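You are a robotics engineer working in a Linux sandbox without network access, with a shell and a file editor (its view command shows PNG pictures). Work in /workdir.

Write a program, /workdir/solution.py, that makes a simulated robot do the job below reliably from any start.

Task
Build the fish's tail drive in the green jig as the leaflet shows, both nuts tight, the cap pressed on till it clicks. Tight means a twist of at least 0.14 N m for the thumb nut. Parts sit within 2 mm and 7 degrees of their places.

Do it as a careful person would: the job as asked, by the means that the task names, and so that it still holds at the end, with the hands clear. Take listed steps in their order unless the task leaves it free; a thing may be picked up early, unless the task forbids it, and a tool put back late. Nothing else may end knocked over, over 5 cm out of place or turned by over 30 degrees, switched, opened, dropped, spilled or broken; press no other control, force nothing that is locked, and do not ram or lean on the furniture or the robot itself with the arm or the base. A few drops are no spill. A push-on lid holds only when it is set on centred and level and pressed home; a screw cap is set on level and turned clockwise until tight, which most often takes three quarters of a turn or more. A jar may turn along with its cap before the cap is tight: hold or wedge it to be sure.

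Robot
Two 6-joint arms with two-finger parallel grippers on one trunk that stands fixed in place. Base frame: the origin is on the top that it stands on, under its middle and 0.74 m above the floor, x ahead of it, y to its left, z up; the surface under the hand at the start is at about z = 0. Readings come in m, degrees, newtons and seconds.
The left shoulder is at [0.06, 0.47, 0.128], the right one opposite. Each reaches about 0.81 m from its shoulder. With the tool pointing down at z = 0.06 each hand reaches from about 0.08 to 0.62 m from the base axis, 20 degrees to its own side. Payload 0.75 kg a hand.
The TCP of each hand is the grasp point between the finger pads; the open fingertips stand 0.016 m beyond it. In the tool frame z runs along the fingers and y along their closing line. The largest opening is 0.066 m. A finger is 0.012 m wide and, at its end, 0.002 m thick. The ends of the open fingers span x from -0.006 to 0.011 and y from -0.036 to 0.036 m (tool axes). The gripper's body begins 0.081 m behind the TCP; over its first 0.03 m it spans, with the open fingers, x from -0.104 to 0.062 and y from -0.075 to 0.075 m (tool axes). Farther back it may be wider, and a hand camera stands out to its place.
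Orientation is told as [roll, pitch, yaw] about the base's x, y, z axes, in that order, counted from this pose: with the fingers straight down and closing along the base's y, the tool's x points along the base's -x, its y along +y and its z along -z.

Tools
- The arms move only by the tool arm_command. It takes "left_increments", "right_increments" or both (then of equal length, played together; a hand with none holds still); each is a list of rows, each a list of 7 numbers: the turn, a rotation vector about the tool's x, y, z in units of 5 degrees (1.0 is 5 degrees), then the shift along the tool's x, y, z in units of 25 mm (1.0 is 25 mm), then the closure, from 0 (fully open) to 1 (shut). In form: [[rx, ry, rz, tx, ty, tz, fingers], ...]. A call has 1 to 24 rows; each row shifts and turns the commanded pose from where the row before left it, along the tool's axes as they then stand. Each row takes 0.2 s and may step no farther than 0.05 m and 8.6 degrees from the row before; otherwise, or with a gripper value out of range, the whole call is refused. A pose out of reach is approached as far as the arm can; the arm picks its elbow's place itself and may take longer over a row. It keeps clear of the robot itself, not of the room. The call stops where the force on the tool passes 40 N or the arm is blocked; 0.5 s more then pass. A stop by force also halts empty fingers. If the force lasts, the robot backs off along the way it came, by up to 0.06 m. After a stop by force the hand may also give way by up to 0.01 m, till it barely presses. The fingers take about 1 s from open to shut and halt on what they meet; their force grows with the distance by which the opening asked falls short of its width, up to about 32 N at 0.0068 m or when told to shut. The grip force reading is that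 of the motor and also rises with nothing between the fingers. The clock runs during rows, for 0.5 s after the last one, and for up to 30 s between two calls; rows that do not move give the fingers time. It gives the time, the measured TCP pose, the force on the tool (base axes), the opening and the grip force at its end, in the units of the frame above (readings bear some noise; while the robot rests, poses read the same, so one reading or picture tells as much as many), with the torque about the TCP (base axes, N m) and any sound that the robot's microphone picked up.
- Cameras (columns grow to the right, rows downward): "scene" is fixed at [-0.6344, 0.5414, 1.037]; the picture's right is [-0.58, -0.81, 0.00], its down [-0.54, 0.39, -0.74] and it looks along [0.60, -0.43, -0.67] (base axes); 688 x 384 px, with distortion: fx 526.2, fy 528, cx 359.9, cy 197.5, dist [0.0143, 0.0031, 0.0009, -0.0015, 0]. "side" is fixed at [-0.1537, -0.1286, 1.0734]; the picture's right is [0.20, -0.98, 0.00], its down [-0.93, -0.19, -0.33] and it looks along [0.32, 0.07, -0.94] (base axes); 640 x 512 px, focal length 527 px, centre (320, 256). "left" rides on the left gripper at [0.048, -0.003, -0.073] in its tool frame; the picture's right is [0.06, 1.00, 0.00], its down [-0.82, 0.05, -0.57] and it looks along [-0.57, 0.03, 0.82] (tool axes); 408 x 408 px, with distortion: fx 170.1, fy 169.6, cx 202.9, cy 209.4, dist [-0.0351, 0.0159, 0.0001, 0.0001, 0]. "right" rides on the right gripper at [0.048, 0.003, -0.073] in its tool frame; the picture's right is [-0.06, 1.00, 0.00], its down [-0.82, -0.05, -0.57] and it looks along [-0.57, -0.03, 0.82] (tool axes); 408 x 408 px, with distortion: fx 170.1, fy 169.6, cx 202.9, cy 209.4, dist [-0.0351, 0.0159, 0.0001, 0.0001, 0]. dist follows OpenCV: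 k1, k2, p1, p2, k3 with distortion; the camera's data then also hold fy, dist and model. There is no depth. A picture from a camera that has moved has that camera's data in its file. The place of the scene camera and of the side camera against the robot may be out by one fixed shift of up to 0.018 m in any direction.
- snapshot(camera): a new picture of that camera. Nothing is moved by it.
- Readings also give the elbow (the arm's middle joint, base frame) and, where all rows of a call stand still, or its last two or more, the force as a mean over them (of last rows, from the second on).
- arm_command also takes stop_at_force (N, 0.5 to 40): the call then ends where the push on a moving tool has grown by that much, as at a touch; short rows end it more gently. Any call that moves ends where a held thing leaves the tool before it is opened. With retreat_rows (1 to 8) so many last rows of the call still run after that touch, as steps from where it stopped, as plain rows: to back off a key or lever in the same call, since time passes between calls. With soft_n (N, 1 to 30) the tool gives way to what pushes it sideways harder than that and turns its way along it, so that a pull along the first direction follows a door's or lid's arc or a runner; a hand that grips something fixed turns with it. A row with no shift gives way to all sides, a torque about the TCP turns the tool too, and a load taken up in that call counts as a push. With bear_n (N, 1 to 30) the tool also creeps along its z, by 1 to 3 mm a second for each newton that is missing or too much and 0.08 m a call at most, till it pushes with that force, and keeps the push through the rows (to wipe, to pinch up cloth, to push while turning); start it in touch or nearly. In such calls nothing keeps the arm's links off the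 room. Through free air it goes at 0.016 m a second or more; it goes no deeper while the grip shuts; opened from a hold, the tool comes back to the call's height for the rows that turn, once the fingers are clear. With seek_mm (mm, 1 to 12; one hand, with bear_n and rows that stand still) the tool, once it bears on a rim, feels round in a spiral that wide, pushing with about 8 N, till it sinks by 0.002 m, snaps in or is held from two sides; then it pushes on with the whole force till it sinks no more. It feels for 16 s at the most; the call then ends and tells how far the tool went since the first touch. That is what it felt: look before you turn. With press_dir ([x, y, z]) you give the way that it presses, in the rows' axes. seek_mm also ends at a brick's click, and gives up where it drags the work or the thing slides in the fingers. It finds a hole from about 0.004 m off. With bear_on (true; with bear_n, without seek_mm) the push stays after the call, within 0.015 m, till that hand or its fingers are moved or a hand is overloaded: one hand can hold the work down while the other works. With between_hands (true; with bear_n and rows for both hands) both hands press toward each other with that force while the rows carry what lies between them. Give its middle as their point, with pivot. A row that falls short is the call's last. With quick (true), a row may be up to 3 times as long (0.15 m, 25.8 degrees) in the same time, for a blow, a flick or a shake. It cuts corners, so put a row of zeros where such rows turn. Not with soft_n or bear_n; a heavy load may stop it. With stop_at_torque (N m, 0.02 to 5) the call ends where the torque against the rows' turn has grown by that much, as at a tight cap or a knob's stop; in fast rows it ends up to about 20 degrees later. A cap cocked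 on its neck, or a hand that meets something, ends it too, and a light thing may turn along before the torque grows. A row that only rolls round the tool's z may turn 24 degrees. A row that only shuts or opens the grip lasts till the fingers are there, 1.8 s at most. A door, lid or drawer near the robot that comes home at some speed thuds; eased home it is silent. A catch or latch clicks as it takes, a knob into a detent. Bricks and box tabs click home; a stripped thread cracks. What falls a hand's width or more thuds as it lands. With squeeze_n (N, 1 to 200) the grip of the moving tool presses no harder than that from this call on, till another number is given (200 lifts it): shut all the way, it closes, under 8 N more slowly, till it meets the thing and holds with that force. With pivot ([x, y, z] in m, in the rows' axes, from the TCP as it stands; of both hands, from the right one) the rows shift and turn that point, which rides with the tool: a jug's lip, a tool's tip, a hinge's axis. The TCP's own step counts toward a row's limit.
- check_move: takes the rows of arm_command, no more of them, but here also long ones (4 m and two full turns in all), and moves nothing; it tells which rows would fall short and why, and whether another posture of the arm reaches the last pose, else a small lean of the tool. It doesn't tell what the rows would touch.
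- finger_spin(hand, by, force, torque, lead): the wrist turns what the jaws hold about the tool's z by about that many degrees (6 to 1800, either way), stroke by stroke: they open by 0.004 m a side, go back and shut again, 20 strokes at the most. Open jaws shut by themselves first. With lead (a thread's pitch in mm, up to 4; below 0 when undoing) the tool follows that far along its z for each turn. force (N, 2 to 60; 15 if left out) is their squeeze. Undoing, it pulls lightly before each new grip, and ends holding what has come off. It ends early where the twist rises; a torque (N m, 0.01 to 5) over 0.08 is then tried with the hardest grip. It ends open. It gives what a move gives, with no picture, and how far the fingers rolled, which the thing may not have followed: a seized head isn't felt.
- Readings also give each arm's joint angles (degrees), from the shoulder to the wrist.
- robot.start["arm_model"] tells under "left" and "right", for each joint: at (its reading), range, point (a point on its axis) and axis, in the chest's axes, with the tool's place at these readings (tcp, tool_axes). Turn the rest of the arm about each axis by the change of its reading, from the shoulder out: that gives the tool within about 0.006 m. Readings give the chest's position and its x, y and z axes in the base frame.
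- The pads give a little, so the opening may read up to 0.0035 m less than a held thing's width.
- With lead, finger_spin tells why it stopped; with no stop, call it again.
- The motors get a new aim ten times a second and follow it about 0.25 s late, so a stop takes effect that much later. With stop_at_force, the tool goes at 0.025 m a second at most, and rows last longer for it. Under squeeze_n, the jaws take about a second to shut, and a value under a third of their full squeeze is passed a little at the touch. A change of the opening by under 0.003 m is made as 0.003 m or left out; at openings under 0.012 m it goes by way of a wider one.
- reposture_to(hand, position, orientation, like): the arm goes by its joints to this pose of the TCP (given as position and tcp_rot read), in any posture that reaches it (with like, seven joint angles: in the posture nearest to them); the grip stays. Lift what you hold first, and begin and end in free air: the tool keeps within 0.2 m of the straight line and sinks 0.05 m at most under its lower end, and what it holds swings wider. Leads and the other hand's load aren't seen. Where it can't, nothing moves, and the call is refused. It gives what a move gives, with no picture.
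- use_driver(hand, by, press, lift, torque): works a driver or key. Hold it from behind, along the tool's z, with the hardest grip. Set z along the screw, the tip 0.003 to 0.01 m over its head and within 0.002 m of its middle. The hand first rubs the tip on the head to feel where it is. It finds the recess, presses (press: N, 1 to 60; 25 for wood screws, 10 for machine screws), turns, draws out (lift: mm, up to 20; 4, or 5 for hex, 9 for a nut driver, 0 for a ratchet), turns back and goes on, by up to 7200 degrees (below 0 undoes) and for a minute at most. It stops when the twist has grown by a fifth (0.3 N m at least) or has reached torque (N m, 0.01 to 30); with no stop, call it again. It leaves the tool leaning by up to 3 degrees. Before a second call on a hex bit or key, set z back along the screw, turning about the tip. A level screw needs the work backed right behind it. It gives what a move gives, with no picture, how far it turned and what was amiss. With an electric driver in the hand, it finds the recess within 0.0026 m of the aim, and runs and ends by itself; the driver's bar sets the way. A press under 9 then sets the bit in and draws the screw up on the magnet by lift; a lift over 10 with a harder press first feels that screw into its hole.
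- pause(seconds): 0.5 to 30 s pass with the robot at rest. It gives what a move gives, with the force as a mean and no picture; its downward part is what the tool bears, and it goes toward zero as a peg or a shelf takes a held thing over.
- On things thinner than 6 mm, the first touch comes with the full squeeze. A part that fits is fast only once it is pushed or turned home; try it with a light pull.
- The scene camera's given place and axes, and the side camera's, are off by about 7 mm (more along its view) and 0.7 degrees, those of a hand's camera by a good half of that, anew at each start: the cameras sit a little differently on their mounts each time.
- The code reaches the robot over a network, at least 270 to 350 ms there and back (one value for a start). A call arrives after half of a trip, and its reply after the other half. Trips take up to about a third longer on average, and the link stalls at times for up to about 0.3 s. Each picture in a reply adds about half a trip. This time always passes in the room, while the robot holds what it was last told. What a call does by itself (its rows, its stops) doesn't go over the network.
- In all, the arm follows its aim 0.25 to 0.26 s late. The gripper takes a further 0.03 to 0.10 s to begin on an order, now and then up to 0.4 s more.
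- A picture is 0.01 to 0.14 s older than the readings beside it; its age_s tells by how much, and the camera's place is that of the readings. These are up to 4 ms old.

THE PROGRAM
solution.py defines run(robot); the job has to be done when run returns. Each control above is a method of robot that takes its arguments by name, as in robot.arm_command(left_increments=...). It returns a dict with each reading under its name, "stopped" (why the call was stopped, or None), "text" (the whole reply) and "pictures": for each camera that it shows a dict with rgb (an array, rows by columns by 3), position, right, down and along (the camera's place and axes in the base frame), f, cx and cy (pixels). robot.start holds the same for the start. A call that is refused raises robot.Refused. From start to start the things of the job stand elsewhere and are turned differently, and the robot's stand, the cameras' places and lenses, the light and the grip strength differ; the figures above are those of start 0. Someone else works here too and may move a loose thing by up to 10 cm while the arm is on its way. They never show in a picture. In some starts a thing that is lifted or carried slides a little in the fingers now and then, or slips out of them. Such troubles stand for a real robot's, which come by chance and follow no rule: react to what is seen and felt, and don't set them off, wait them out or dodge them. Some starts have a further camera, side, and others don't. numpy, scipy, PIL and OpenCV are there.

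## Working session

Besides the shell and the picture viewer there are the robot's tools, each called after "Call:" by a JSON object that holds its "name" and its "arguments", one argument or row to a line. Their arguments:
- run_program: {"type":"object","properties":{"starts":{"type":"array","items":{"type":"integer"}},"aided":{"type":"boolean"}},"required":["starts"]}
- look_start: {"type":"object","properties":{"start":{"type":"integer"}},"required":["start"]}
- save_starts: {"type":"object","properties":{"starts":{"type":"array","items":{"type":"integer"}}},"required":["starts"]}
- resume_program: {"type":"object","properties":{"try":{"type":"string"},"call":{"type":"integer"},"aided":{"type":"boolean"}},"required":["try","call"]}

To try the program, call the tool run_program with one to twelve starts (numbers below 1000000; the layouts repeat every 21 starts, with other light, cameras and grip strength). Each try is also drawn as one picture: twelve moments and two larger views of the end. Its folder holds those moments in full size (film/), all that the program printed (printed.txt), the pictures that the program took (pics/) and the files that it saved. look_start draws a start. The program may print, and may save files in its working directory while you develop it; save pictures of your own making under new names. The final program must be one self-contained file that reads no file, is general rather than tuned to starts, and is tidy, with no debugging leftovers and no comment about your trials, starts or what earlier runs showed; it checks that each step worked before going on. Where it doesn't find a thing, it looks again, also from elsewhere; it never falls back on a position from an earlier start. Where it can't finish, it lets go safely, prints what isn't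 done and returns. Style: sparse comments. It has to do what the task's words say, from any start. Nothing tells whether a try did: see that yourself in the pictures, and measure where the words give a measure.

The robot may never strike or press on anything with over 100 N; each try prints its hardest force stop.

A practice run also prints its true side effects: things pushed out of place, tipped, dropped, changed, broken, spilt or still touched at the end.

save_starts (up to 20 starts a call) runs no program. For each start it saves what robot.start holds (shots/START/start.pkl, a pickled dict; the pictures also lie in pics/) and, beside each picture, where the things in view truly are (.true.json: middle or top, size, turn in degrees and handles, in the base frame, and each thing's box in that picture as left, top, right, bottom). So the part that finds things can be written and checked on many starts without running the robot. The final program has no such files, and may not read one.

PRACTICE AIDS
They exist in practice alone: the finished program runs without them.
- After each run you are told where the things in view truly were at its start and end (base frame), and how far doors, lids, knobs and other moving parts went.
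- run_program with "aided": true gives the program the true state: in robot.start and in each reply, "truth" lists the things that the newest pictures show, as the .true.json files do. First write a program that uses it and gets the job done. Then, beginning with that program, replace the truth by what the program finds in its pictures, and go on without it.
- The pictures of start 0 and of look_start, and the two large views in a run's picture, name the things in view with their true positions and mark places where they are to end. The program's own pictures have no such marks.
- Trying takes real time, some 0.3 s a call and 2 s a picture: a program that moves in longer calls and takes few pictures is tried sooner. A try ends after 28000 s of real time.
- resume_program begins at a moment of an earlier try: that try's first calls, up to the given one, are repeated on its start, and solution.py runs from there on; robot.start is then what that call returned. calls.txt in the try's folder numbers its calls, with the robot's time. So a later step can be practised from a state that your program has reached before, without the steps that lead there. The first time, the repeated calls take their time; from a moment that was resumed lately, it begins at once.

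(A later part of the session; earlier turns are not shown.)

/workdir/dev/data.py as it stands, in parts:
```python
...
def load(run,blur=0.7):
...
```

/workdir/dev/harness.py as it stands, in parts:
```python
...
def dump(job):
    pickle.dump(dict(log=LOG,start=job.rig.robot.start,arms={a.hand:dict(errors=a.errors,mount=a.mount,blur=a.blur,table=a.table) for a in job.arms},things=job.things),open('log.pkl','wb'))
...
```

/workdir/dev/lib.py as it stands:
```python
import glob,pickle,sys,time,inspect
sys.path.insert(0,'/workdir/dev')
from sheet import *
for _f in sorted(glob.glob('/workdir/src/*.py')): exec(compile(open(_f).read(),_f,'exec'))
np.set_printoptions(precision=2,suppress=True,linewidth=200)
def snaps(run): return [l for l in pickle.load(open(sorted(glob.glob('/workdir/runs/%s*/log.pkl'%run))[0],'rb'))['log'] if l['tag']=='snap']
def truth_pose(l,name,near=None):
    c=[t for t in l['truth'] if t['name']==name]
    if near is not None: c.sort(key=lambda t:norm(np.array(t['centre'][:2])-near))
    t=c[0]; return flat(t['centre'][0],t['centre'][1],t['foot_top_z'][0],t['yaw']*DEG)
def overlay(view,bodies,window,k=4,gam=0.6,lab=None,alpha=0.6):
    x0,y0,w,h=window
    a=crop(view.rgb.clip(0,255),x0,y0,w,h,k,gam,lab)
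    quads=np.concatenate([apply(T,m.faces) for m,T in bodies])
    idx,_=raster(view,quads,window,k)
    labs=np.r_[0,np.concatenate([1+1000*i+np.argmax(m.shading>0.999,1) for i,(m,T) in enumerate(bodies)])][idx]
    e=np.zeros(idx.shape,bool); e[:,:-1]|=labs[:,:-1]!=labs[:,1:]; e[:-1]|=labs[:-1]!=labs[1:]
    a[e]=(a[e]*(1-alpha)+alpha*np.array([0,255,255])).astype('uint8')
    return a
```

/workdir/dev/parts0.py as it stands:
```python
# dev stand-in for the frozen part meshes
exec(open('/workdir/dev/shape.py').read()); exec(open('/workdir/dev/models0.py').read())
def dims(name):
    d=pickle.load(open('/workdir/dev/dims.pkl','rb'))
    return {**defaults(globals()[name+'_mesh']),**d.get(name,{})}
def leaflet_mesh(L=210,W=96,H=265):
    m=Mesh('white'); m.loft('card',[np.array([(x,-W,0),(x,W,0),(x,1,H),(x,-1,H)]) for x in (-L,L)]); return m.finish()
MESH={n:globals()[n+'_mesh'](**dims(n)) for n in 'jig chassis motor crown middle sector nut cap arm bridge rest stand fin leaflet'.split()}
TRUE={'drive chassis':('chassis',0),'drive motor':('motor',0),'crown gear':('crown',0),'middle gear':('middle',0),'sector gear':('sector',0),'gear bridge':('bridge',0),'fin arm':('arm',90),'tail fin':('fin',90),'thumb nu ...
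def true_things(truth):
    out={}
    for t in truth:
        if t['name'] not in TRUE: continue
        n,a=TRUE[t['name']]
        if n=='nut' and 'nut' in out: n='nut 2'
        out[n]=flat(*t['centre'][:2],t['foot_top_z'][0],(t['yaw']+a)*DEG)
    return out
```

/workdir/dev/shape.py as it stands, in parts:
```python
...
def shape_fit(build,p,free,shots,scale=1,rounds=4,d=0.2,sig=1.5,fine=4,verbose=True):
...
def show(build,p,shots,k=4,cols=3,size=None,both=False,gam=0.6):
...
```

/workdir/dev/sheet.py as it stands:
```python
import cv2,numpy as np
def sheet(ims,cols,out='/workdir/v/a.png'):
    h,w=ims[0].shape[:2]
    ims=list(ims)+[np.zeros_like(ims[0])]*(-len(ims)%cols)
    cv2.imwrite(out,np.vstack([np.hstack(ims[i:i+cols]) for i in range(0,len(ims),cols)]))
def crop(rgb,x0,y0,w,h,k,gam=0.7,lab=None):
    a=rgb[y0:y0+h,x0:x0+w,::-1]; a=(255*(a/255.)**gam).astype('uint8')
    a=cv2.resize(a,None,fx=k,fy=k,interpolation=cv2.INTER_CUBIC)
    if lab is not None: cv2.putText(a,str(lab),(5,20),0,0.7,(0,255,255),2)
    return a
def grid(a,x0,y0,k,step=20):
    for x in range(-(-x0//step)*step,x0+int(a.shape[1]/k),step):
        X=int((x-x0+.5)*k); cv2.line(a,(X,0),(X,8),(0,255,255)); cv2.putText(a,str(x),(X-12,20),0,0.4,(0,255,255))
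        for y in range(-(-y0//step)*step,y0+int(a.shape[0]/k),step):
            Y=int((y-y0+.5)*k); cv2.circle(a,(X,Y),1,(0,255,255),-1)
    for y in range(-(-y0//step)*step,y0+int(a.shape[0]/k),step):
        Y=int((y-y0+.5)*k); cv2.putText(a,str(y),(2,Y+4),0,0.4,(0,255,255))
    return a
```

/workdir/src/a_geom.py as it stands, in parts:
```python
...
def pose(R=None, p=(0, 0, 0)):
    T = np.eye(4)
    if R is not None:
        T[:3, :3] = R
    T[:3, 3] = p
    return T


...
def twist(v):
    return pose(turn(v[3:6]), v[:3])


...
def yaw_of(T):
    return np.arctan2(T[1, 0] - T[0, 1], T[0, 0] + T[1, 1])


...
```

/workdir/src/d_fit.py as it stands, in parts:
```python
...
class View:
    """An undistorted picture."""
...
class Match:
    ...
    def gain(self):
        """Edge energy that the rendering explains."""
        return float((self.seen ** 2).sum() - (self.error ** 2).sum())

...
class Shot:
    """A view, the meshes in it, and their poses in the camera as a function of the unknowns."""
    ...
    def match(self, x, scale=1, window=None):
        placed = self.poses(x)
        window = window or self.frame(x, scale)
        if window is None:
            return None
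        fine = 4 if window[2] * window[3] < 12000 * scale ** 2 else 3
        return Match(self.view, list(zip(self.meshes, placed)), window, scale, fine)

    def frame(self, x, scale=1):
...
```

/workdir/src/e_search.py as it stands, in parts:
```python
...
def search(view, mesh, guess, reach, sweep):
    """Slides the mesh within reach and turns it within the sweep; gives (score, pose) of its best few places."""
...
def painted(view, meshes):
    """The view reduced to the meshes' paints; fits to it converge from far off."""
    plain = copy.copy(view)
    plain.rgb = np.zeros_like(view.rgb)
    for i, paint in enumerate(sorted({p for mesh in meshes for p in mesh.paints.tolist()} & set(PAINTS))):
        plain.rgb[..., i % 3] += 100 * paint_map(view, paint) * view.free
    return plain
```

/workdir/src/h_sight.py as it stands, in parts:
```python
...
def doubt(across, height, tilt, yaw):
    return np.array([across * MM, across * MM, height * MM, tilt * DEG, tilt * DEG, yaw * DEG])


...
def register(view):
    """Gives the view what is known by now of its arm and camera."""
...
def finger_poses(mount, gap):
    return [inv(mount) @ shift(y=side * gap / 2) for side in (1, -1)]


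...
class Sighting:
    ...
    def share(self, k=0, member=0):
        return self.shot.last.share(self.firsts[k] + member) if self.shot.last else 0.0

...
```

View /workdir/start0/pics/000_side.png

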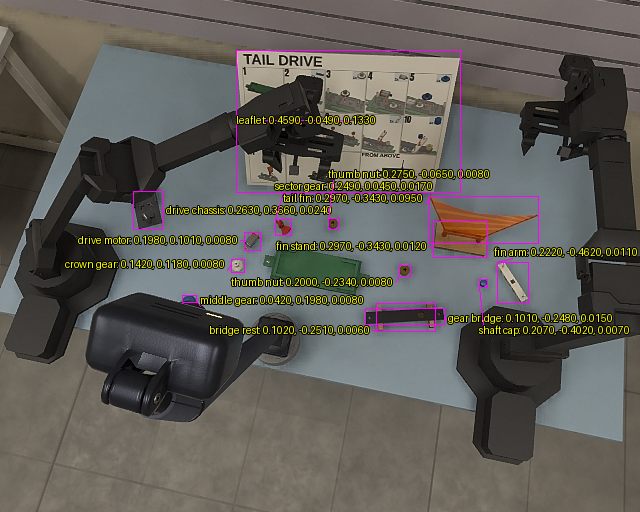

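```bash
cd /workdir; ls runs/015_start46 | head -50; ls runs/015_start46/pics | wc -l; cat runs/015_start46/calls.txt | sed -n 45,70p | cut -c1-200; cat runs/015_start46/printed.txt | cut -c1-220 | tail -60; ls v | head -100
```

```text
calls.txt
film
film.png
log.pkl
ov_000.jpg
ov_002.jpg
ov_003.jpg
ov_004.jpg
ov_006.jpg
ov_007.jpg
ov_008.jpg
ov_009.jpg
ov_010.jpg
ov_011.jpg
ov_012.jpg
ov_013.jpg
ov_014.jpg
ov_015.jpg
ov_016.jpg
ov_017.jpg
ov_018.jpg
ov_019.jpg
ov_020.jpg
ov_021.jpg
pics
printed.txt
solution.py
state_cal.pkl
134
45 126.8 s arm_command
46 129.7 s arm_command
47 130.0 s snapshot
48 134.6 s arm_command
49 134.9 s snapshot
50 139.6 s arm_command
51 140.0 s snapshot
52 144.6 s arm_command
53 145.0 s snapshot
54 149.6 s arm_command
55 150.0 s snapshot
56 156.4 s arm_command
57 160.5 s arm_command
58 160.9 s snapshot
59 164.8 s arm_command
60 165.2 s snapshot
61 169.1 s arm_command
62 169.4 s snapshot
63 173.3 s arm_command
64 173.7 s snapshot
65 177.6 s arm_command
66 177.9 s snapshot
67 183.9 s arm_command
68 187.0 s arm_command
69 189.8 s arm_command
70 190.1 s snapshot
5 right None None None 0.0s
4 right ('0.79', array([-4.68,  8.57,  8.62,  2.59, -0.12, -0.3 ])) [1.71 3.69 2.38 0.9  0.54 0.26] [171.08  55.22] 0.2s
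3 right ('0.79', array([-0.29, -5.76, -3.87, -0.63,  1.1 , -0.27])) [2.31 1.37 2.3  0.4  0.53 0.22] [177.93  45.56] 0.2s
2 right ('0.86', array([-1.14,  4.51,  5.92,  0.3 , -0.41,  0.09])) [0.78 1.29 1.39 0.29 0.24 0.19] [176.62  41.06] 0.2s
1 right None [1.67 1.37 1.32 0.35 0.34 0.19] [176.62  41.06] 0.0s
0 right ('0.87', array([-2.08,  0.01,  4.35, -0.51, -0.19,  0.02])) [1.23 1.51 1.64 0.27 0.21 0.19] [176.76  40.46] 0.2s
11 left ('0.71', array([-2.99, 16.65,  1.97,  2.48,  0.31, -2.79])) [3.13 2.89 1.86 0.67 0.8  0.21] [174.24  41.3 ] 0.3s
10 left ('0.67', array([ 0.36,  0.41,  0.42,  0.07,  0.34, -0.18])) [2.04 2.03 1.17 0.54 0.51 0.19] [172.43  41.73] 0.3s
9 left ('0.71', array([ 5.29,  2.36,  1.85,  0.79, -0.51,  0.  ])) [1.42 1.01 1.4  0.28 0.37 0.17] [170.85  43.9 ] 0.3s
8 left ('0.73', array([-1.23, -1.15,  0.92,  0.24, -0.58, -0.14])) [0.87 0.98 0.9  0.24 0.24 0.17] [169.19  46.23] 0.2s
7 left ('0.85', array([ 2.93, -0.02,  0.37,  0.32, -0.49,  0.02])) [0.98 0.86 0.77 0.22 0.22 0.17] [169.26  47.9 ] 0.3s
6 left ('0.83', array([-1.83, -1.38,  2.01, -0.36, -0.09, -0.1 ])) [0.72 0.98 1.17 0.22 0.21 0.17] [168.94  47.95] 0.3s
12 right ('0.68', array([-0.36, -0.05, -0.94,  0.13, -1.12,  0.15])) [0.77 0.73 0.55 0.26 0.28 0.18] [169.79  48.31] 0.4s
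13 right ('0.84', array([-0.57, -0.62, -0.02, -0.  ,  0.31,  0.14])) [0.55 0.52 0.44 0.19 0.23 0.16] [169.96  48.41] 0.6s
14 right ('0.75', array([ 1.13,  0.04,  0.03,  0.05, -0.6 , -0.03])) [0.52 0.53 0.43 0.19 0.19 0.16] [169.95  48.39] 0.4s
15 right ('0.65', array([ 0.4 , -0.1 , -0.09,  0.07, -0.36, -0.04])) [0.5  0.5  0.42 0.19 0.18 0.16] [169.96  48.5 ] 0.5s
16 right ('0.65', array([ 0.04,  0.78, -0.26, -0.23, -0.39,  0.09])) [0.51 0.55 0.42 0.21 0.18 0.16] [170.01  48.56] 0.5s
17 left ('0.69', array([-0.41, -0.5 , -1.07,  0.1 ,  0.05, -0.16])) [0.6  0.72 0.52 0.23 0.2  0.16] [170.03  48.78] 0.5s
18 left ('0.65', array([ 0.35, -1.47, -0.59, -0.65, -0.01, -0.1 ])) [0.54 0.51 0.46 0.18 0.18 0.16] [169.96  48.86] 0.6s
19 left ('0.72', array([ 0.94, -0.48,  0.15, -0.15, -0.46, -0.14])) [0.54 0.54 0.44 0.18 0.19 0.16] [170.15  48.82] 0.4s
20 left ('0.79', array([ 0.4 ,  0.46, -0.23, -0.01, -0.29,  0.05])) [0.51 0.53 0.43 0.19 0.19 0.16] [170.09  49.02] 0.5s
21 left ('0.66', array([ 1.44,  0.11,  0.11,  0.13, -0.51, -0.04])) [0.53 0.53 0.42 0.2  0.2  0.16] [170.13  49.05] 0.5s
left [-0.3   0.26  0.13  1.23 -1.98  3.88  0.   -0.01  0.01 -0.06 -0.04  0.  ] [-0.04  0.13 -0.68  0.08 -0.13 -0.02] 0.75 [ 46.81  -2.84 -75.09]
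right [ 1.1   0.94 -0.66 -3.79 -0.76 -1.35  0.   -0.06 -0.04  0.05  0.01  0.  ] [-0.12  0.17 -0.14 -0.16 -0.17 -0.01] 0.75 [ 48.82   5.32 -74.46]
STATE cal call 55 t=150
middle -120 the left arm stopped: left hand out of reach, approached as far as the arm can
skip middle -60
middle 120 the left arm stopped: left hand out of reach, approached as far as the arm can
skip sector 60
skip cap -120
skip cap -60
skip cap 0
cap 60 the right arm stopped: right hand out of reach, approached as far as the arm can
skip cap 120
a.png
arm.png
b.png
cap.png
crown.png
crown.txt
middle.png
middle.txt
motor.png
nut.png
sector.png
```

```bash
cd /workdir; cat > dev/data2.py <<'EOF'
exec(open('/workdir/dev/lib.py').read()); exec(open('/workdir/dev/parts0.py').read())
import os,types
U=np.r_[[1e3]*3,[1/DEG]*3]
class FakeRig:
    def __init__(s,start): s.robot=types.SimpleNamespace(start=start); s.arms=[Arm(s,h) for h in('left','right')]
    def other(s,a): return s.arms[a is s.arms[0]]
def load2(run):
    D=pickle.load(open(sorted(glob.glob('/workdir/runs/%s*/log.pkl'%run))[0],'rb')); rig=FakeRig(D['start'])
    for a in rig.arms: vars(a).update(D['arms'][a.hand])
    for n,l in enumerate(D['log']):
        v=View(l['pic']); v.arm=rig.arms[l['hand']=='right']; v.q=l['q']; v.gap=l['gap']; v.n=n; l['v']=register(v)
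    D['rig']=rig
    return D
def save(name,p):
    f='/workdir/dev/dims.pkl'; d=pickle.load(open(f,'rb')) if os.path.exists(f) else {}
    d[name]=p; pickle.dump(d,open(f,'wb'))
def make_shots(L,meshes,guess,sweep=24*DEG,reach=0.01,sigma=None,scales=(2,1),rel=None,coarse=(3,),scan=None):
    shots=[]
    for l in L:
        v=l['v']; g=guess(l); sc,T=search(v,meshes[0],g,reach,sweep)[0]
        T0=inv(v.pose)@T; R=rel or [np.eye(4)]*len(meshes); fg=list(zip(FINGERS,finger_poses(v.arm.mount,v.gap)))
        s=dict(view=v,l=l,T0=T0,x=np.zeros(6),sigma=sigma,bodies=lambda m,x,T0=T0,fg=fg:[(k,T0@twist(x)@r) for k,r in zip(m,R)]+fg,framed=range(len(meshes)))
        sh=Shot(v,meshes+FINGERS,lambda x:[T for _,T in s['bodies'](meshes,x)])
        sh.view=painted(v,meshes); x,H=fit([sh],sigma,None,coarse); sh.view=v
        if scan is not None:
            w=sh.frame(x); e=np.eye(6)[5]; gains=[sh.match(x+a*e,1,w).gain() for a in scan]; x=x+scan[int(np.argmax(gains))]*e
        s['x'],H=fit([sh],sigma,x,scales); W=T@twist(s['x']); print(v.n,'%.2f'%sc,W[:3,3]*1e3,'%.1f'%(yaw_of(W)/DEG),s['x']*U,'%.2f'%sh.last.share(0))
        shots.append(s)
    return shots
EOF
cat > dev/f2.py <<'EOF'
exec(open('/workdir/dev/data2.py').read())
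name=sys.argv[1]; D=load2('015')
L=[l for l in D['log'] if l['note'].split(' ')[0]==name]
p=dims(name)
for a in sys.argv[2:]: k,v=a.split('='); p[k]=float(v)
if 'teeth' in p: p['teeth']=int(p['teeth'])
f=globals()[name+'_mesh']; build=lambda **p:[f(**p)]
g=lambda l:D['things'][l['note']]
sweep={'motor':24*DEG,'sector':2*np.pi,'arm':24*DEG,'chassis':24*DEG}.get(name,0)
shots=make_shots(L,build(**p),g,sweep,sigma=doubt(3,.3,.3,60),scan=np.arange(-8,8,1.5)*DEG if name in('crown','middle') else None,scales=(1,) if name in('crown','middle') else (2,1))
free=[k for k in p if k!='teeth']
p=shape_fit(build,p,free,shots,1,10,fine=6 if name not in('chassis','arm') else 3)
for s in shots: W=s['view'].pose@s['T0']@twist(s['x']); print(W[:3,3]*1e3,yaw_of(W)/DEG,s['x']*U)
pickle.dump(p,open('/workdir/dev/new_%s.pkl'%name,'wb'))
show(build,p,shots[:10],*( (2,4,(240,240)) if name in('arm','chassis') else (4,4,(100,100))),both=True); os.rename('/workdir/v/a.png','/workdir/v/%s.png'%name)
EOF
export OMP_NUM_THREADS=1 OPENBLAS_NUM_THREADS=1
python3 - <<'EOF'
import pickle
D=pickle.load(open('/workdir/runs/015_start46/log.pkl','rb'))
print([(i,l['note']) for i,l in enumerate(D['log'])][22:])
for t in D['start']['truth']: print(t)
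EOF
(time python3 dev/f2.py crown > /tmp/crown.txt 2>&1 &  python3 dev/f2.py middle > /tmp/middle.txt 2>&1; wait); cat /tmp/crown.txt /tmp/middle.txt
```

```text
[(22, 'chassis'), (23, 'chassis'), (24, 'chassis'), (25, 'chassis'), (26, 'chassis'), (27, 'crown'), (28, 'crown'), (29, 'crown'), (30, 'crown'), (31, 'crown'), (32, 'motor'), (33, 'motor'), (34, 'motor'), (35, 'motor'), (36, 'motor'), (37, 'middle'), (38, 'middle'), (39, 'sector'), (40, 'sector'), (41, 'sector'), (42, 'sector'), (43, 'nut'), (44, 'nut'), (45, 'nut'), (46, 'nut'), (47, 'nut'), (48, 'arm'), (49, 'arm'), (50, 'arm'), (51, 'arm'), (52, 'arm'), (53, 'nut 2'), (54, 'nut 2'), (55, 'nut 2'), (56, 'nut 2'), (57, 'nut 2'), (58, 'bridge'), (59, 'bridge'), (60, 'bridge'), (61, 'bridge'), (62, 'bridge')]
{'name': 'drive chassis', 'centre': [0.125, 0.258, 0.024], 'size': [0.16, 0.052, 0.047], 'yaw': -125.0, 'tilt': 0, 'foot_top_z': [0.0, 0.047]}
{'name': 'drive motor', 'centre': [0.349, 0.408, 0.008], 'size': [0.039, 0.02, 0.015], 'yaw': 70.0, 'tilt': 0, 'foot_top_z': [0.0, 0.015]}
{'name': 'crown gear', 'centre': [0.225, 0.255, 0.008], 'size': [0.023, 0.023, 0.016], 'yaw': 63.0, 'tilt': 0, 'foot_top_z': [0.0, 0.016]}
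{'name': 'middle gear', 'centre': [0.216, 0.433, 0.008], 'size': [0.027, 0.027, 0.015], 'yaw': 66.0, 'tilt': 0, 'foot_top_z': [0.0, 0.015]}
{'name': 'sector gear', 'centre': [0.338, 0.046, 0.017], 'size': [0.038, 0.025, 0.034], 'yaw': -20.0, 'tilt': 0, 'foot_top_z': [0.0, 0.034]}
{'name': 'gear bridge', 'centre': [0.03, -0.198, 0.015], 'size': [0.16, 0.024, 0.006], 'yaw': -123.0, 'tilt': 0, 'foot_top_z': [0.012, 0.018]}
{'name': 'fin arm', 'centre': [0.247, -0.109, 0.011], 'size': [0.016, 0.09, 0.022], 'yaw': 71.0, 'tilt': 0, 'foot_top_z': [0.0, 0.022]}
{'name': 'tail fin', 'centre': [0.19, -0.265, 0.095], 'size': [0.012, 0.2, 0.165], 'yaw': 29.0, 'tilt': 0, 'foot_top_z': [0.012, 0.177]}
{'name': 'thumb nut', 'centre': [0.254, 0.013, 0.008], 'size': [0.019, 0.019, 0.016], 'yaw': -12.0, 'tilt': 0, 'foot_top_z': [0.0, 0.016]}
{'name': 'thumb nut', 'centre': [0.33, -0.194, 0.008], 'size': [0.019, 0.019, 0.016], 'yaw': -132.0, 'tilt': 0, 'foot_top_z': [0.0, 0.016]}
{'name': 'shaft cap', 'centre': [0.068, -0.343, 0.007], 'size': [0.014, 0.014, 0.013], 'yaw': 45.0, 'tilt': 0, 'foot_top_z': [0.0, 0.013]}
{'name': 'leaflet', 'centre': [0.494, 0.081, 0.133], 'size': [0.42, 0.193, 0.265], 'yaw': -95.0, 'tilt': 0, 'foot_top_z': [0.0, 0.265]}
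{'name': 'fin stand', 'centre': [0.19, -0.265, 0.012], 'size': [0.11, 0.06, 0.024], 'yaw': -61.0, 'tilt': 0, 'foot_top_z': [0.0, 0.024]}
{'name': 'bridge rest', 'centre': [0.029, -0.2, 0.006], 'size': [0.115, 0.05, 0.012], 'yaw': -123.0, 'tilt': 0, 'foot_top_z': [0.0, 0.012]}
27 0.75 [231.16 254.98   0.17] 67.3 [ 0.53 -1.09  0.17  0.3   0.02  4.34] 0.76
28 0.82 [230.81 255.78   0.13] 67.6 [ 0.81  0.11  0.13 -0.01  0.01  4.65] 0.84
29 0.85 [229.26 255.15   0.06] 54.5 [ 0.07  0.19  0.06 -0.04  0.12 -8.5 ] 0.75
30 0.77 [229.82 254.1    0.15] 54.4 [-0.62  0.44  0.15  0.13  0.15 -8.55] 0.81
31 0.84 [229.34 253.11   0.13] 67.1 [-0.73 -0.31  0.13  0.04 -0.02  4.12] 0.77
0 step 0.56 share [0.76 0.84 0.75 0.81 0.78]
1 step 0.34 share [0.79 0.87 0.79 0.84 0.82]
2 step 0.40 share [0.79 0.87 0.8  0.84 0.83]
3 step 0.47 share [0.79 0.87 0.79 0.84 0.82]
4 step 0.34 share [0.79 0.87 0.8  0.84 0.83]
5 step 0.32 share [0.79 0.87 0.8  0.85 0.83]
6 step 0.22 share [0.79 0.87 0.8  0.84 0.83]
7 step 0.15 share [0.79 0.87 0.8  0.84 0.83]
8 step 0.17 share [0.79 0.87 0.8  0.84 0.83]
9 step 0.11 share [0.79 0.87 0.8  0.84 0.83]
root=11.95(0.04), tip=14.06(0.05), h=3.63(0.18), top=14.91(0.18), pr=5.25(0.05), pt=5.26(0.10), bore=2.16(0.03), ph=-0.28(0.42)
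[230.47 254.79   0.  ] 67.28399445883518 [ 0.05 -0.56  0.    0.28 -0.04  4.28]
[230.45 254.68   0.15] 67.18410089774108 [-0.32 -0.06  0.15  0.05  0.02  4.18]
[229.89 254.52  -0.12] 54.48143317593967 [-0.2  -0.66 -0.12 -0.06  0.09 -8.52]
[230.12 254.16  -0.09] 54.449514235147745 [-0.43  0.2  -0.09  0.17  0.18 -8.55]
[229.81 254.11   0.04] 67.0650727349137 [ 0.37 -0.28  0.04  0.06 -0.07  4.07]
37 0.81 [220.51 432.     0.16] 69.9 [-0.29 -0.26  0.16 -0.3  -0.1   3.86] 0.81
38 0.73 [221.18 432.14   0.27] 69.4 [-0.4   0.32  0.27 -0.    0.    3.35] 0.57
0 step 0.95 share [0.81 0.58]
1 step 0.20 share [0.85 0.59]
2 step 0.10 share [0.85 0.58]
3 step 0.06 share [0.85 0.58]
4 step 0.03 share [0.85 0.59]
5 step 0.02 share [0.85 0.59]
6 step 0.01 share [0.86 0.58]
7 step 0.01 share [0.86 0.58]
8 step 0.01 share [0.86 0.59]
9 step 0.01 share [0.86 0.58]
root=13.91(0.08), tip=15.85(0.07), h=3.14(0.19), top=14.11(0.24), pr=4.70(0.11), pt=5.72(0.11), bore=2.13(0.08), ph=1.55(0.20)
[221.05 431.91  -0.15] 69.84880343573946 [-0.15 -0.8  -0.15  0.01 -0.01  3.85]
[221.31 432.28   0.12] 69.41030067863558 [-0.22  0.26  0.12  0.03  0.05  3.41]
real	0m7.159s
user	0m6.757s
sys	0m0.258s
```

```bash
cd /workdir; export OMP_NUM_THREADS=1 OPENBLAS_NUM_THREADS=1
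(for n in motor sector chassis; do python3 dev/f2.py $n > /tmp/$n.txt 2>&1; done &  for n in nut arm; do python3 dev/f2.py $n > /tmp/$n.txt 2>&1; done; wait); for n in motor sector chassis nut arm; do echo $n; grep -v step /tmp/$n.txt; grep step /tmp/$n.txt | tail -1; done
```

```text
motor
32 0.60 [354.12 407.16  -0.81] 70.6 [-0.16 -0.19 -0.81  0.02 -0.54  0.64] 0.65
33 0.64 [353.71 407.35  -0.33] 71.5 [-0.12  0.26 -0.33 -0.01 -0.2  -0.04] 0.51
34 0.69 [353.63 406.76  -0.24] 71.3 [-0.11  0.35 -0.24 -0.04  0.05 -0.21] 0.28
35 0.69 [353.77 406.93  -0.31] 70.5 [ 0.09  0.26 -0.31  0.01  0.1   0.5 ] 0.46
36 0.71 [353.78 405.96  -0.6 ] 70.6 [-0.23  0.13 -0.6   0.01  0.36  0.62] 0.70
x0=-18.96(0.35), x1=-14.96(0.34), x2=9.25(0.34), x3=13.39(0.36), x4=18.84(0.36), R=9.83(0.07), h=7.42(0.10), Re=9.65(0.09), he=7.24(0.20), pr=3.06(0.08)
[354.09 407.06  -0.14] 70.73441972602237 [-0.26 -0.2  -0.14 -0.03 -0.08  0.73]
[353.39 407.39   0.12] 70.48484591192796 [-0.18  0.57  0.12  0.01  0.1  -1.02]
[353.38 406.42  -0.13] 71.28336403362611 [-0.51  0.47 -0.13  0.07  0.01 -0.22]
[353.7  406.63   0.13] 70.5702180143126 [-0.21  0.23  0.13  0.01 -0.02  0.57]
[353.77 406.06  -0.06] 70.22219400616868 [-0.14  0.18 -0.06  0.07  0.14  0.22]
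9 step 0.01 share [0.73 0.55 0.38 0.49 0.79]
sector
39 0.84 [345.63  44.63  -0.13] -20.2 [ 0.12  0.03 -0.13 -0.15 -0.03 -1.74] 0.65
40 0.85 [345.54  45.12  -0.3 ] -20.1 [ 0.1  -0.17 -0.3  -0.14 -0.13 -0.07] 0.76
41 0.86 [345.06  44.92  -0.38] -19.7 [ 0.12  0.34 -0.38 -0.04 -0.25  0.32] 0.68
42 0.88 [344.63  43.44  -0.41] -20.4 [-0.24  0.09 -0.41  0.21 -0.23 -0.39] 0.72
root=20.79(0.14), tip=22.63(0.11), pitch=8.12(0.06), h=4.03(0.22), hr=6.28(0.07), hh=17.51(0.38), sq=3.94(0.11), sh=24.15(0.38), pr=2.32(0.10), top=33.35(0.33), tl=16.50(0.18), tw=2.92(0.10), th=3.71(0.36), ap=5.32(0.41)
[345.58  44.64   0.03] -20.4441924253477 [ 0.07  0.03  0.03  0.01  0.04 -1.94]
[345.38  45.45   0.02] -20.387106577908234 [-0.16  0.08  0.02 -0.02  0.08 -0.39]
[344.65  45.04  -0.02] -20.02025742216339 [-0.3   0.32 -0.02 -0.03  0.01 -0.02]
[344.4   43.38  -0.04] -20.426291547287082 [-0.43 -0.05 -0.04  0.   -0.02 -0.43]
9 step 0.04 share [0.68 0.8  0.74 0.78]
chassis
22 0.72 [129.6  257.15   0.49] -124.6 [ 0.81  0.32  0.49 -0.23 -0.21  0.38] 0.85
23 0.79 [129.79 256.9    0.27] -124.7 [-1.06 -0.77  0.27 -0.11 -0.34  0.28] 0.85
24 0.79 [130.37 257.08   0.56] -124.6 [ 1.81 -0.98  0.56 -0.24  0.02  0.39] 0.79
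25 0.80 [130.29 257.03  -0.05] -124.6 [-1.45 -0.42 -0.05 -0.23 -0.06  0.42] 0.82
26 0.81 [130.43 257.73  -0.  ] -124.8 [-2.1  -0.71 -0.   -0.13  0.01  0.24] 0.77
L=79.98(0.07), W=26.07(0.03), H=2.73(0.09), rl=29.51(0.13), rt=2.93(0.04), rh=11.22(0.15), px=70.99(0.08), pr=5.50(0.04), ph=27.82(0.20), sr=2.81(0.03), sh=45.70(0.14), c1=-12.53(0.08), c2=7.53(0.06), c3=34.53(0.06), p1r=2.03(0.02), p1h=14.46(0.17), b2r=4.19(0.07), b2h=9.77(0.29), p2h=22.60(0.13), b3r=4.25(0.07), b3h=17.48(0.25), p3h=27.54(0.15), qx=47.42(0.09), qy=8.41(0.05), qr=1.79(0.06), qh=23.48(0.26), m0=-61.10(0.09), m1=-30.51(0.08), my=10.81(0.07), mt=2.35(0.08), mh=10.52(0.20), ml=5.83(0.14), mh2=9.37(0.21), gy=4.79(0.16), mh1=9.91(0.20)
[129.62 257.18   0.15] -124.62992916663784 [ 0.78  0.31  0.15 -0.25 -0.22  0.37]
[129.85 256.97   0.08] -124.72623966823569 [-1.14 -0.75  0.08 -0.13 -0.23  0.27]
[130.37 257.13   0.26] -124.60988245188315 [ 1.77 -1.01  0.26 -0.26  0.02  0.39]
[130.32 257.05  -0.34] -124.58556343855027 [-1.49 -0.42 -0.34 -0.17 -0.15  0.41]
[130.42 257.72  -0.23] -124.77425264007464 [-2.09 -0.72 -0.23 -0.12 -0.04  0.23]
9 step 0.15 share [0.85 0.86 0.79 0.82 0.78]
nut
43 0.64 [259.67  11.98   0.27] -7.1 [ 0.02 -0.14  0.27 -0.11 -0.08  4.91] 0.45
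44 0.67 [259.79  12.82   0.14] 8.1 [ 0.19  0.42  0.14 -0.02 -0.01 20.12] 0.77
45 0.61 [259.45  12.56   0.2 ] -7.6 [-0.3  -0.06  0.2   0.08 -0.03  4.43] 0.54
46 0.66 [258.98  12.19   0.12] -24.2 [  0.13   0.29   0.12  -0.03   0.02 -12.16] 0.37
47 0.38 [259.09  11.77   0.14] -33.9 [ -0.76   0.53   0.14  -0.02   0.07 -21.87] 0.50
53 0.63 [ 336.09 -196.05    0.17] -130.7 [-0.06 -0.16  0.17  0.07 -0.05  1.26] 0.48
54 0.68 [ 336.09 -195.3     0.15] -144.5 [  0.16   0.11   0.15   0.01   0.02 -12.49] 0.72
55 0.63 [ 336.56 -195.11    0.22] -135.4 [ 0.22  0.08  0.22  0.03  0.12 -3.36] 0.50
56 0.68 [ 336.12 -194.68    0.17] -134.7 [-0.44 -0.1   0.17  0.03 -0.09 -2.72] 0.33
57 0.45 [ 335.17 -195.45    0.12] -159.8 [ -0.52   0.54   0.12  -0.06  -0.05 -27.82] 0.46
R=10.51(0.04), top=14.50(0.33), low=3.63(0.39), cr=8.24(0.63), br=3.23(0.04), ch=0.88(0.05)
[259.69  11.99  -0.16] -0.9653314511052503 [ 0.04 -0.13 -0.16  0.1   0.04 11.03]
[259.9   12.65  -0.01] 8.481136008622308 [ 0.34  0.28 -0.01 -0.04  0.07 20.48]
[259.49  12.64  -0.05] -8.777797953077187 [-0.27  0.02 -0.05 -0.05 -0.01  3.22]
[258.88  12.18  -0.04] -27.065847161326438 [  0.04   0.26  -0.04  -0.07  -0.   -15.07]
[259.08  11.88   0.18] -34.14158314685732 [ -0.8    0.63   0.18  -0.03   0.11 -22.14]
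[ 336.16 -195.97   -0.01] -125.60818668789533 [-0.17 -0.16 -0.01 -0.06  0.04  6.39]
[ 336.42 -195.26   -0.02] -144.7063096376668 [ -0.1    0.32  -0.02  -0.04   0.01 -12.71]
[ 336.5  -194.96   -0.1 ] -129.64154875144763 [ 0.15 -0.06 -0.1  -0.01 -0.05  2.36]
[ 336.   -194.76   -0.07] -141.55812160767823 [-0.3  -0.13 -0.07  0.06 -0.06 -9.56]
[ 335.08 -195.57    0.33] -156.0841062803199 [ -0.37   0.55   0.33  -0.14  -0.18 -24.08]
9 step 0.23 share [0.82 0.89 0.79 0.59 0.86 0.71 0.86 0.8  0.68 0.84]
arm
48 0.89 [ 252.39 -109.49   -0.52] 161.1 [ 1.35 -0.4  -0.52  0.48 -0.23  0.09] 0.92
49 0.88 [ 251.67 -109.11   -0.03] 161.1 [ 0.49  0.28 -0.03 -0.19 -0.32  0.07] 0.90
50 0.90 [ 252.17 -109.93   -0.72] 161.2 [-0.25  0.9  -0.72 -0.23 -0.23  0.16] 0.88
51 0.87 [ 251.69 -109.3    -1.02] 161.0 [-0.83  0.03 -1.02 -0.17  0.11  0.02] 0.93
52 0.88 [ 252.68 -110.18   -0.46] 161.1 [-0.39 -0.27 -0.46  0.03  0.49  0.07] 0.92
L=88.96(0.09), W=16.23(0.03), H=8.81(0.07), sq=3.96(0.03), px=36.46(0.07), pr=2.16(0.04), top=22.85(0.15)
[ 252.16 -109.21   -0.05] 161.21040840971364 [ 1.66 -0.59 -0.05  0.16  0.26  0.21]
[ 251.35 -109.17    0.23] 160.97193935459077 [ 0.77  0.45  0.23 -0.1   0.06 -0.03]
[ 251.89 -110.04   -0.37] 161.03547877982663 [-0.02  1.09 -0.37  0.21  0.14  0.04]
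[ 251.72 -109.67    0.16] 161.02898839235831 [-0.97  0.37  0.16  0.12 -0.04  0.03]
[ 252.99 -110.04    0.1 ] 161.01887315491686 [-0.64 -0.5   0.1  -0.23 -0.02  0.02]
9 step 0.04 share [0.94 0.91 0.89 0.94 0.93]
```

View /workdir/v/crown.png

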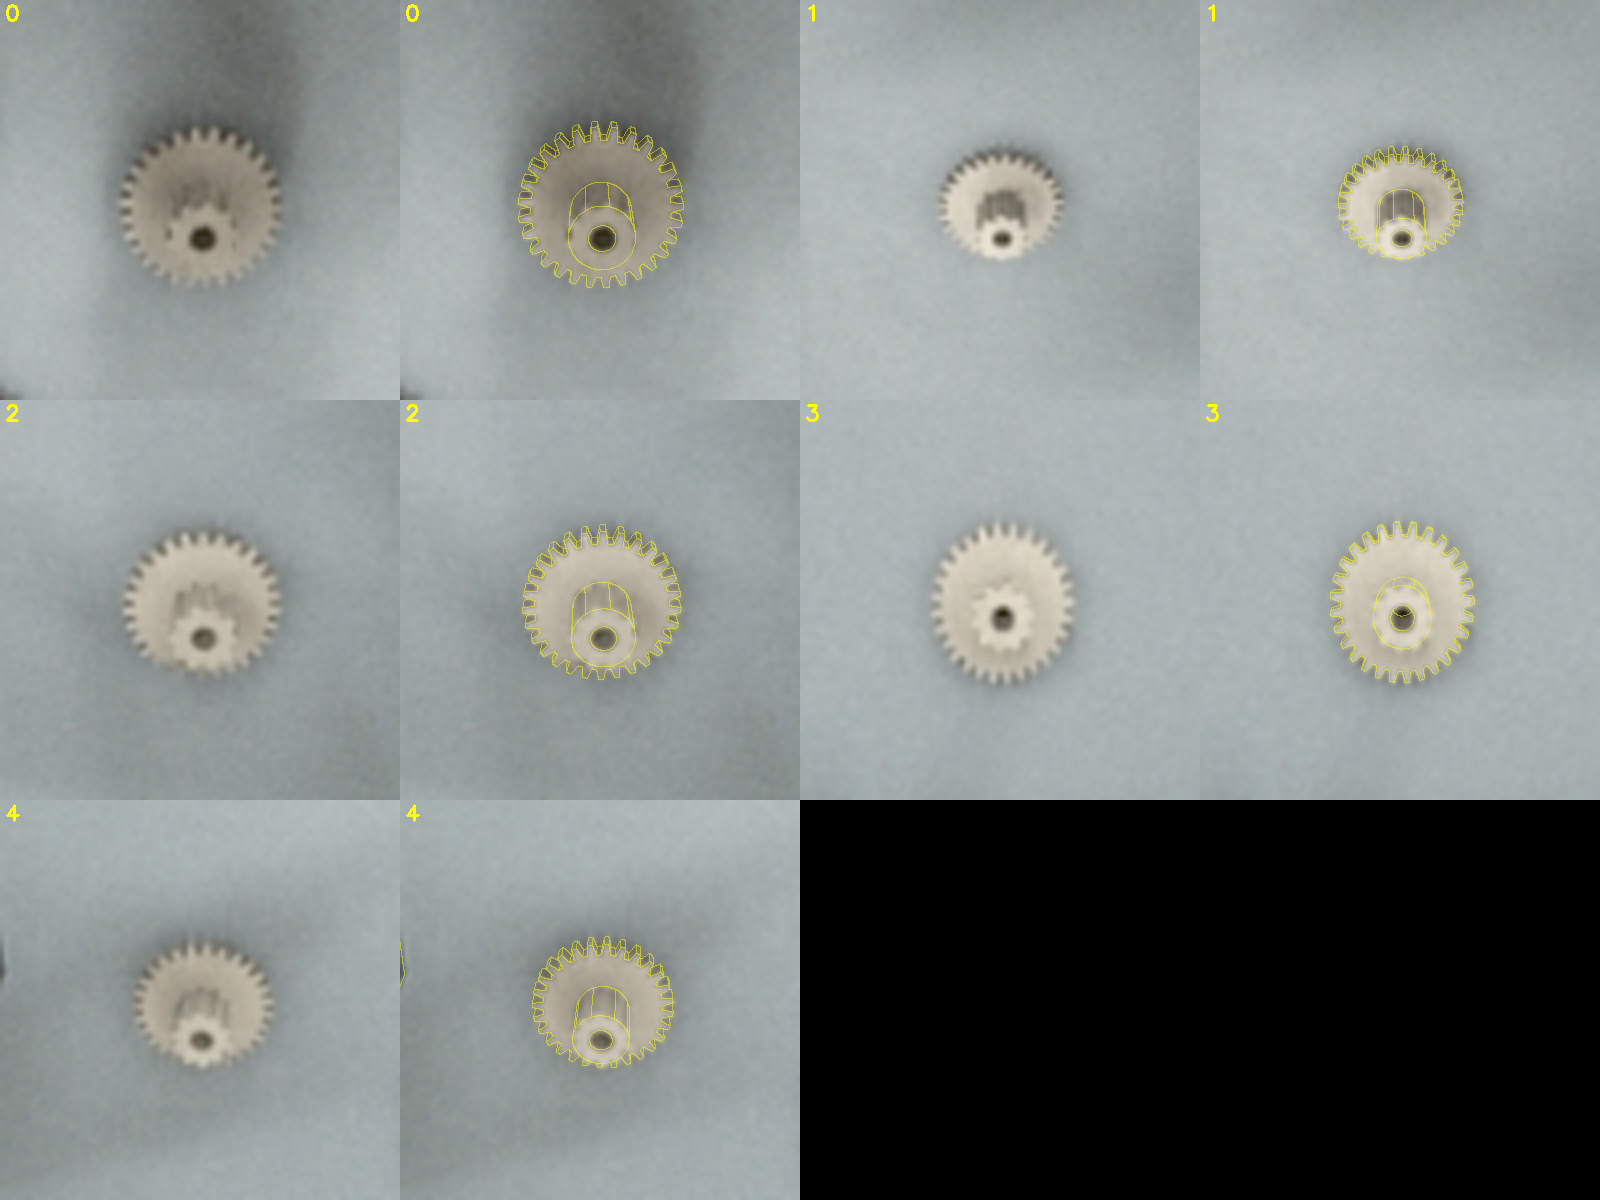

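View /workdir/v/nut.png

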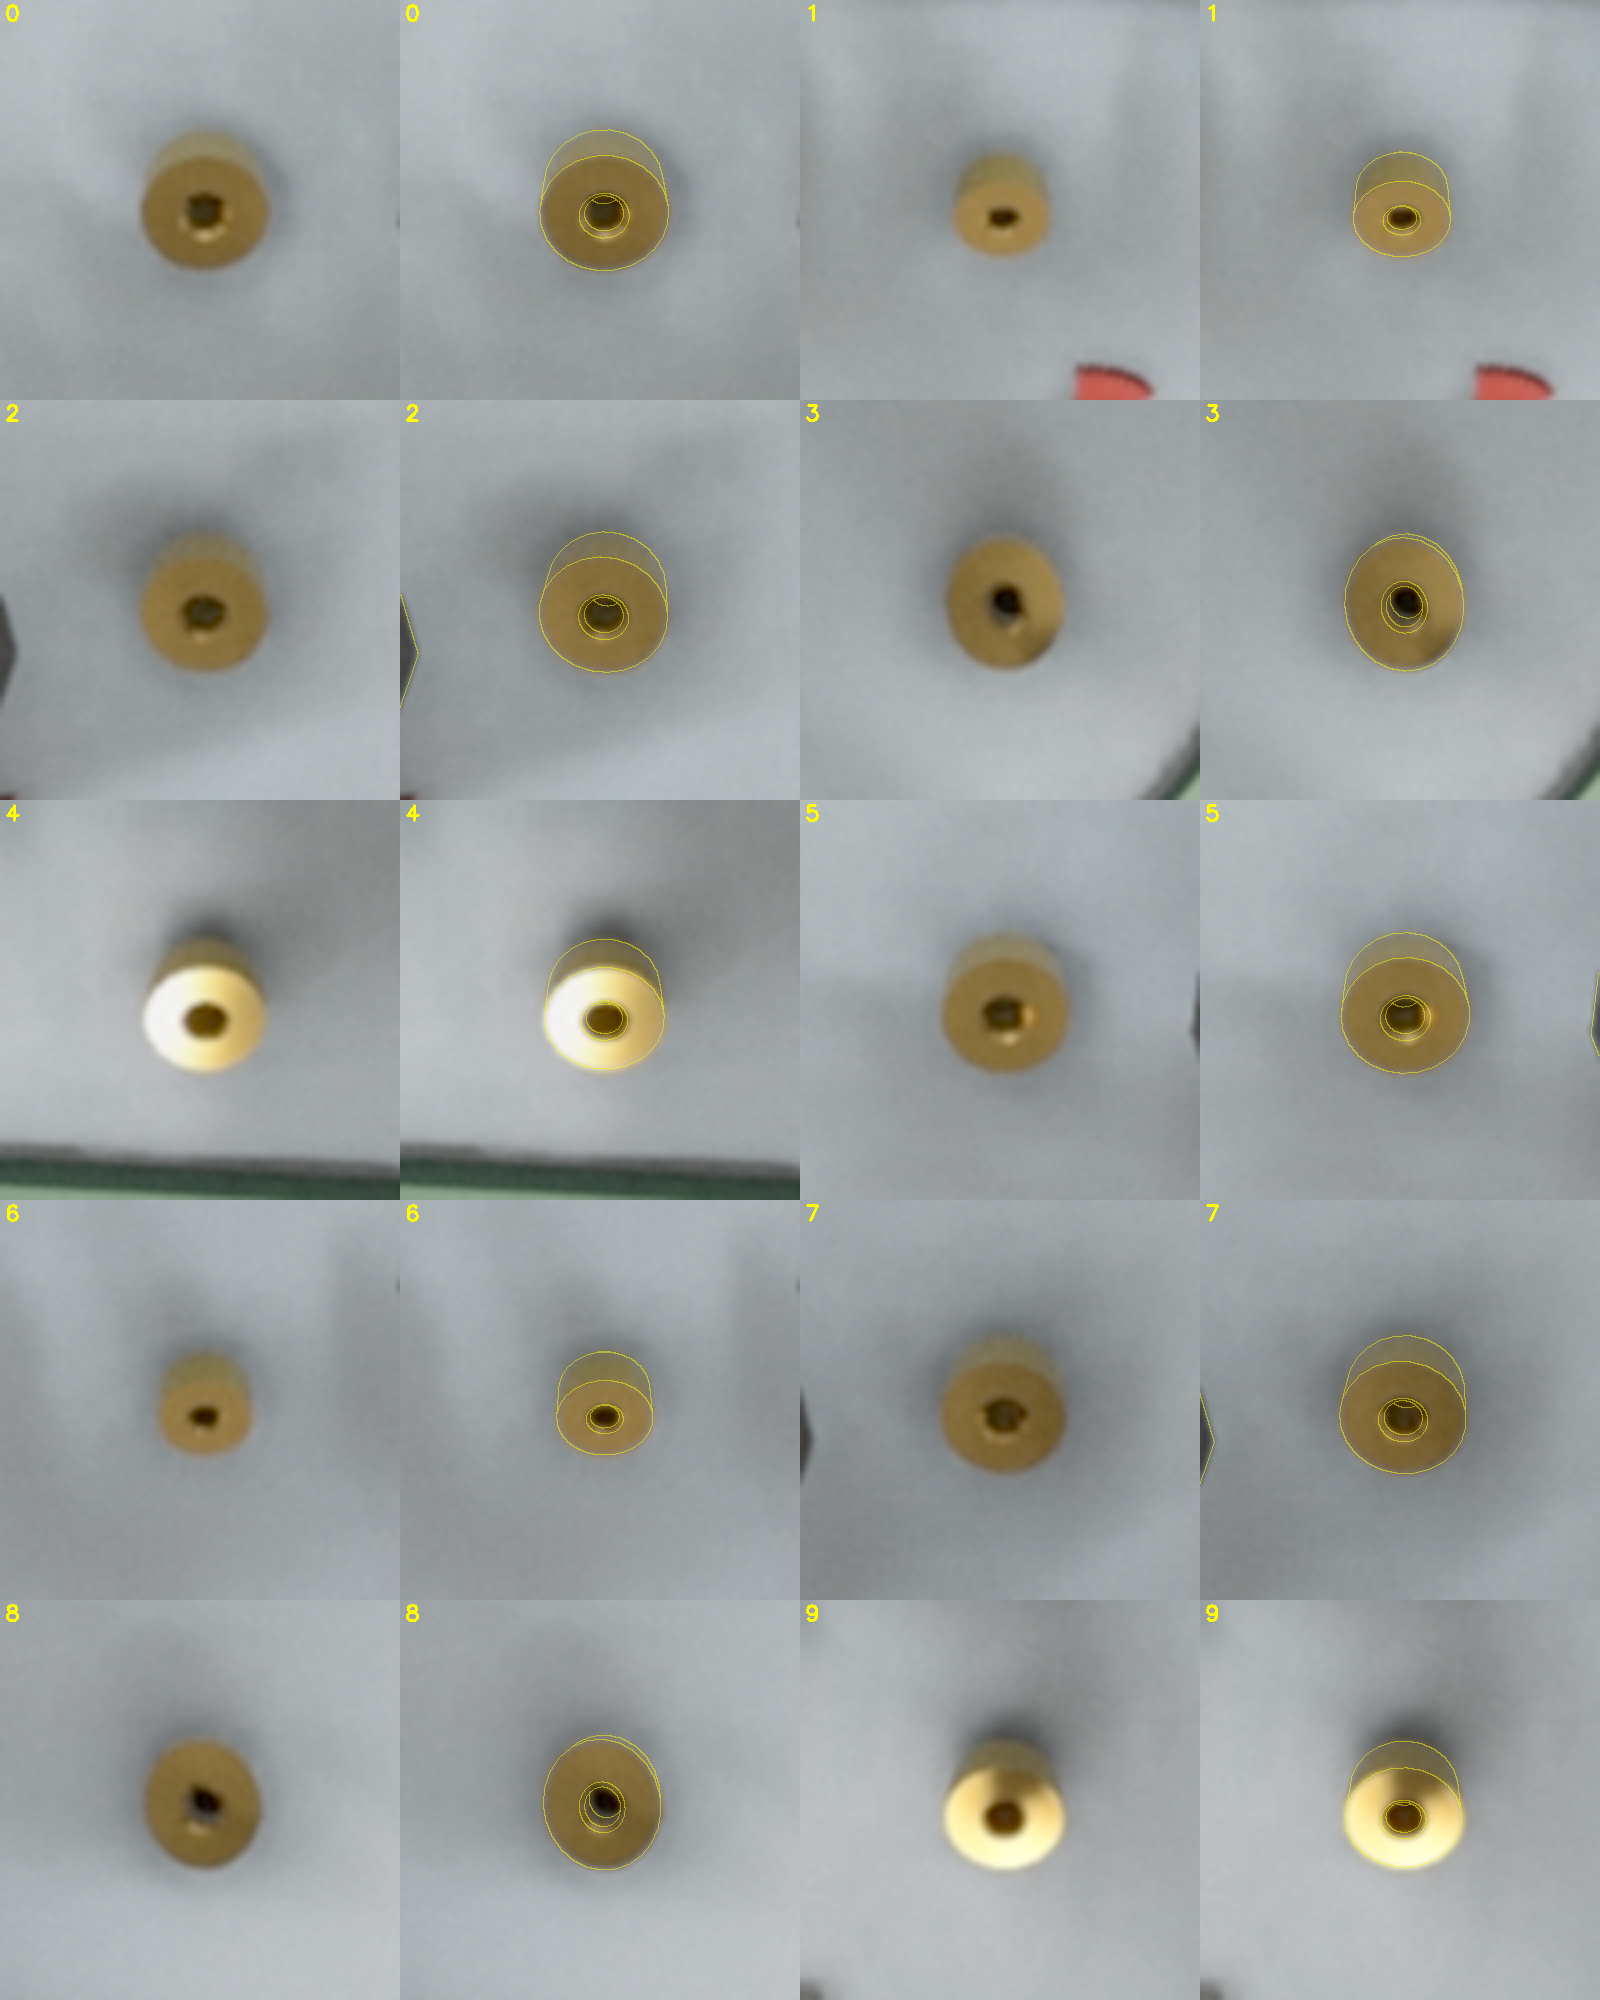

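```bash
cd /workdir; export OMP_NUM_THREADS=1 OPENBLAS_NUM_THREADS=1
cat > dev/f3.py <<'EOF'
exec(open('/workdir/dev/data2.py').read())
D=load2('015')
L=[l for l in D['log'] if l['note']=='bridge']
ims=[crop(l['v'].rgb.clip(0,255),0,0,408,408,1.3,0.6,l['v'].n) for l in L]+[crop(l['v'].rgb.clip(0,255),0,0,408,408,1.3,0.6,l['v'].n) for l in D['log'][:1]]
sheet(ims,3)
EOF
python3 dev/f3.py
```

```text
(no output)
```

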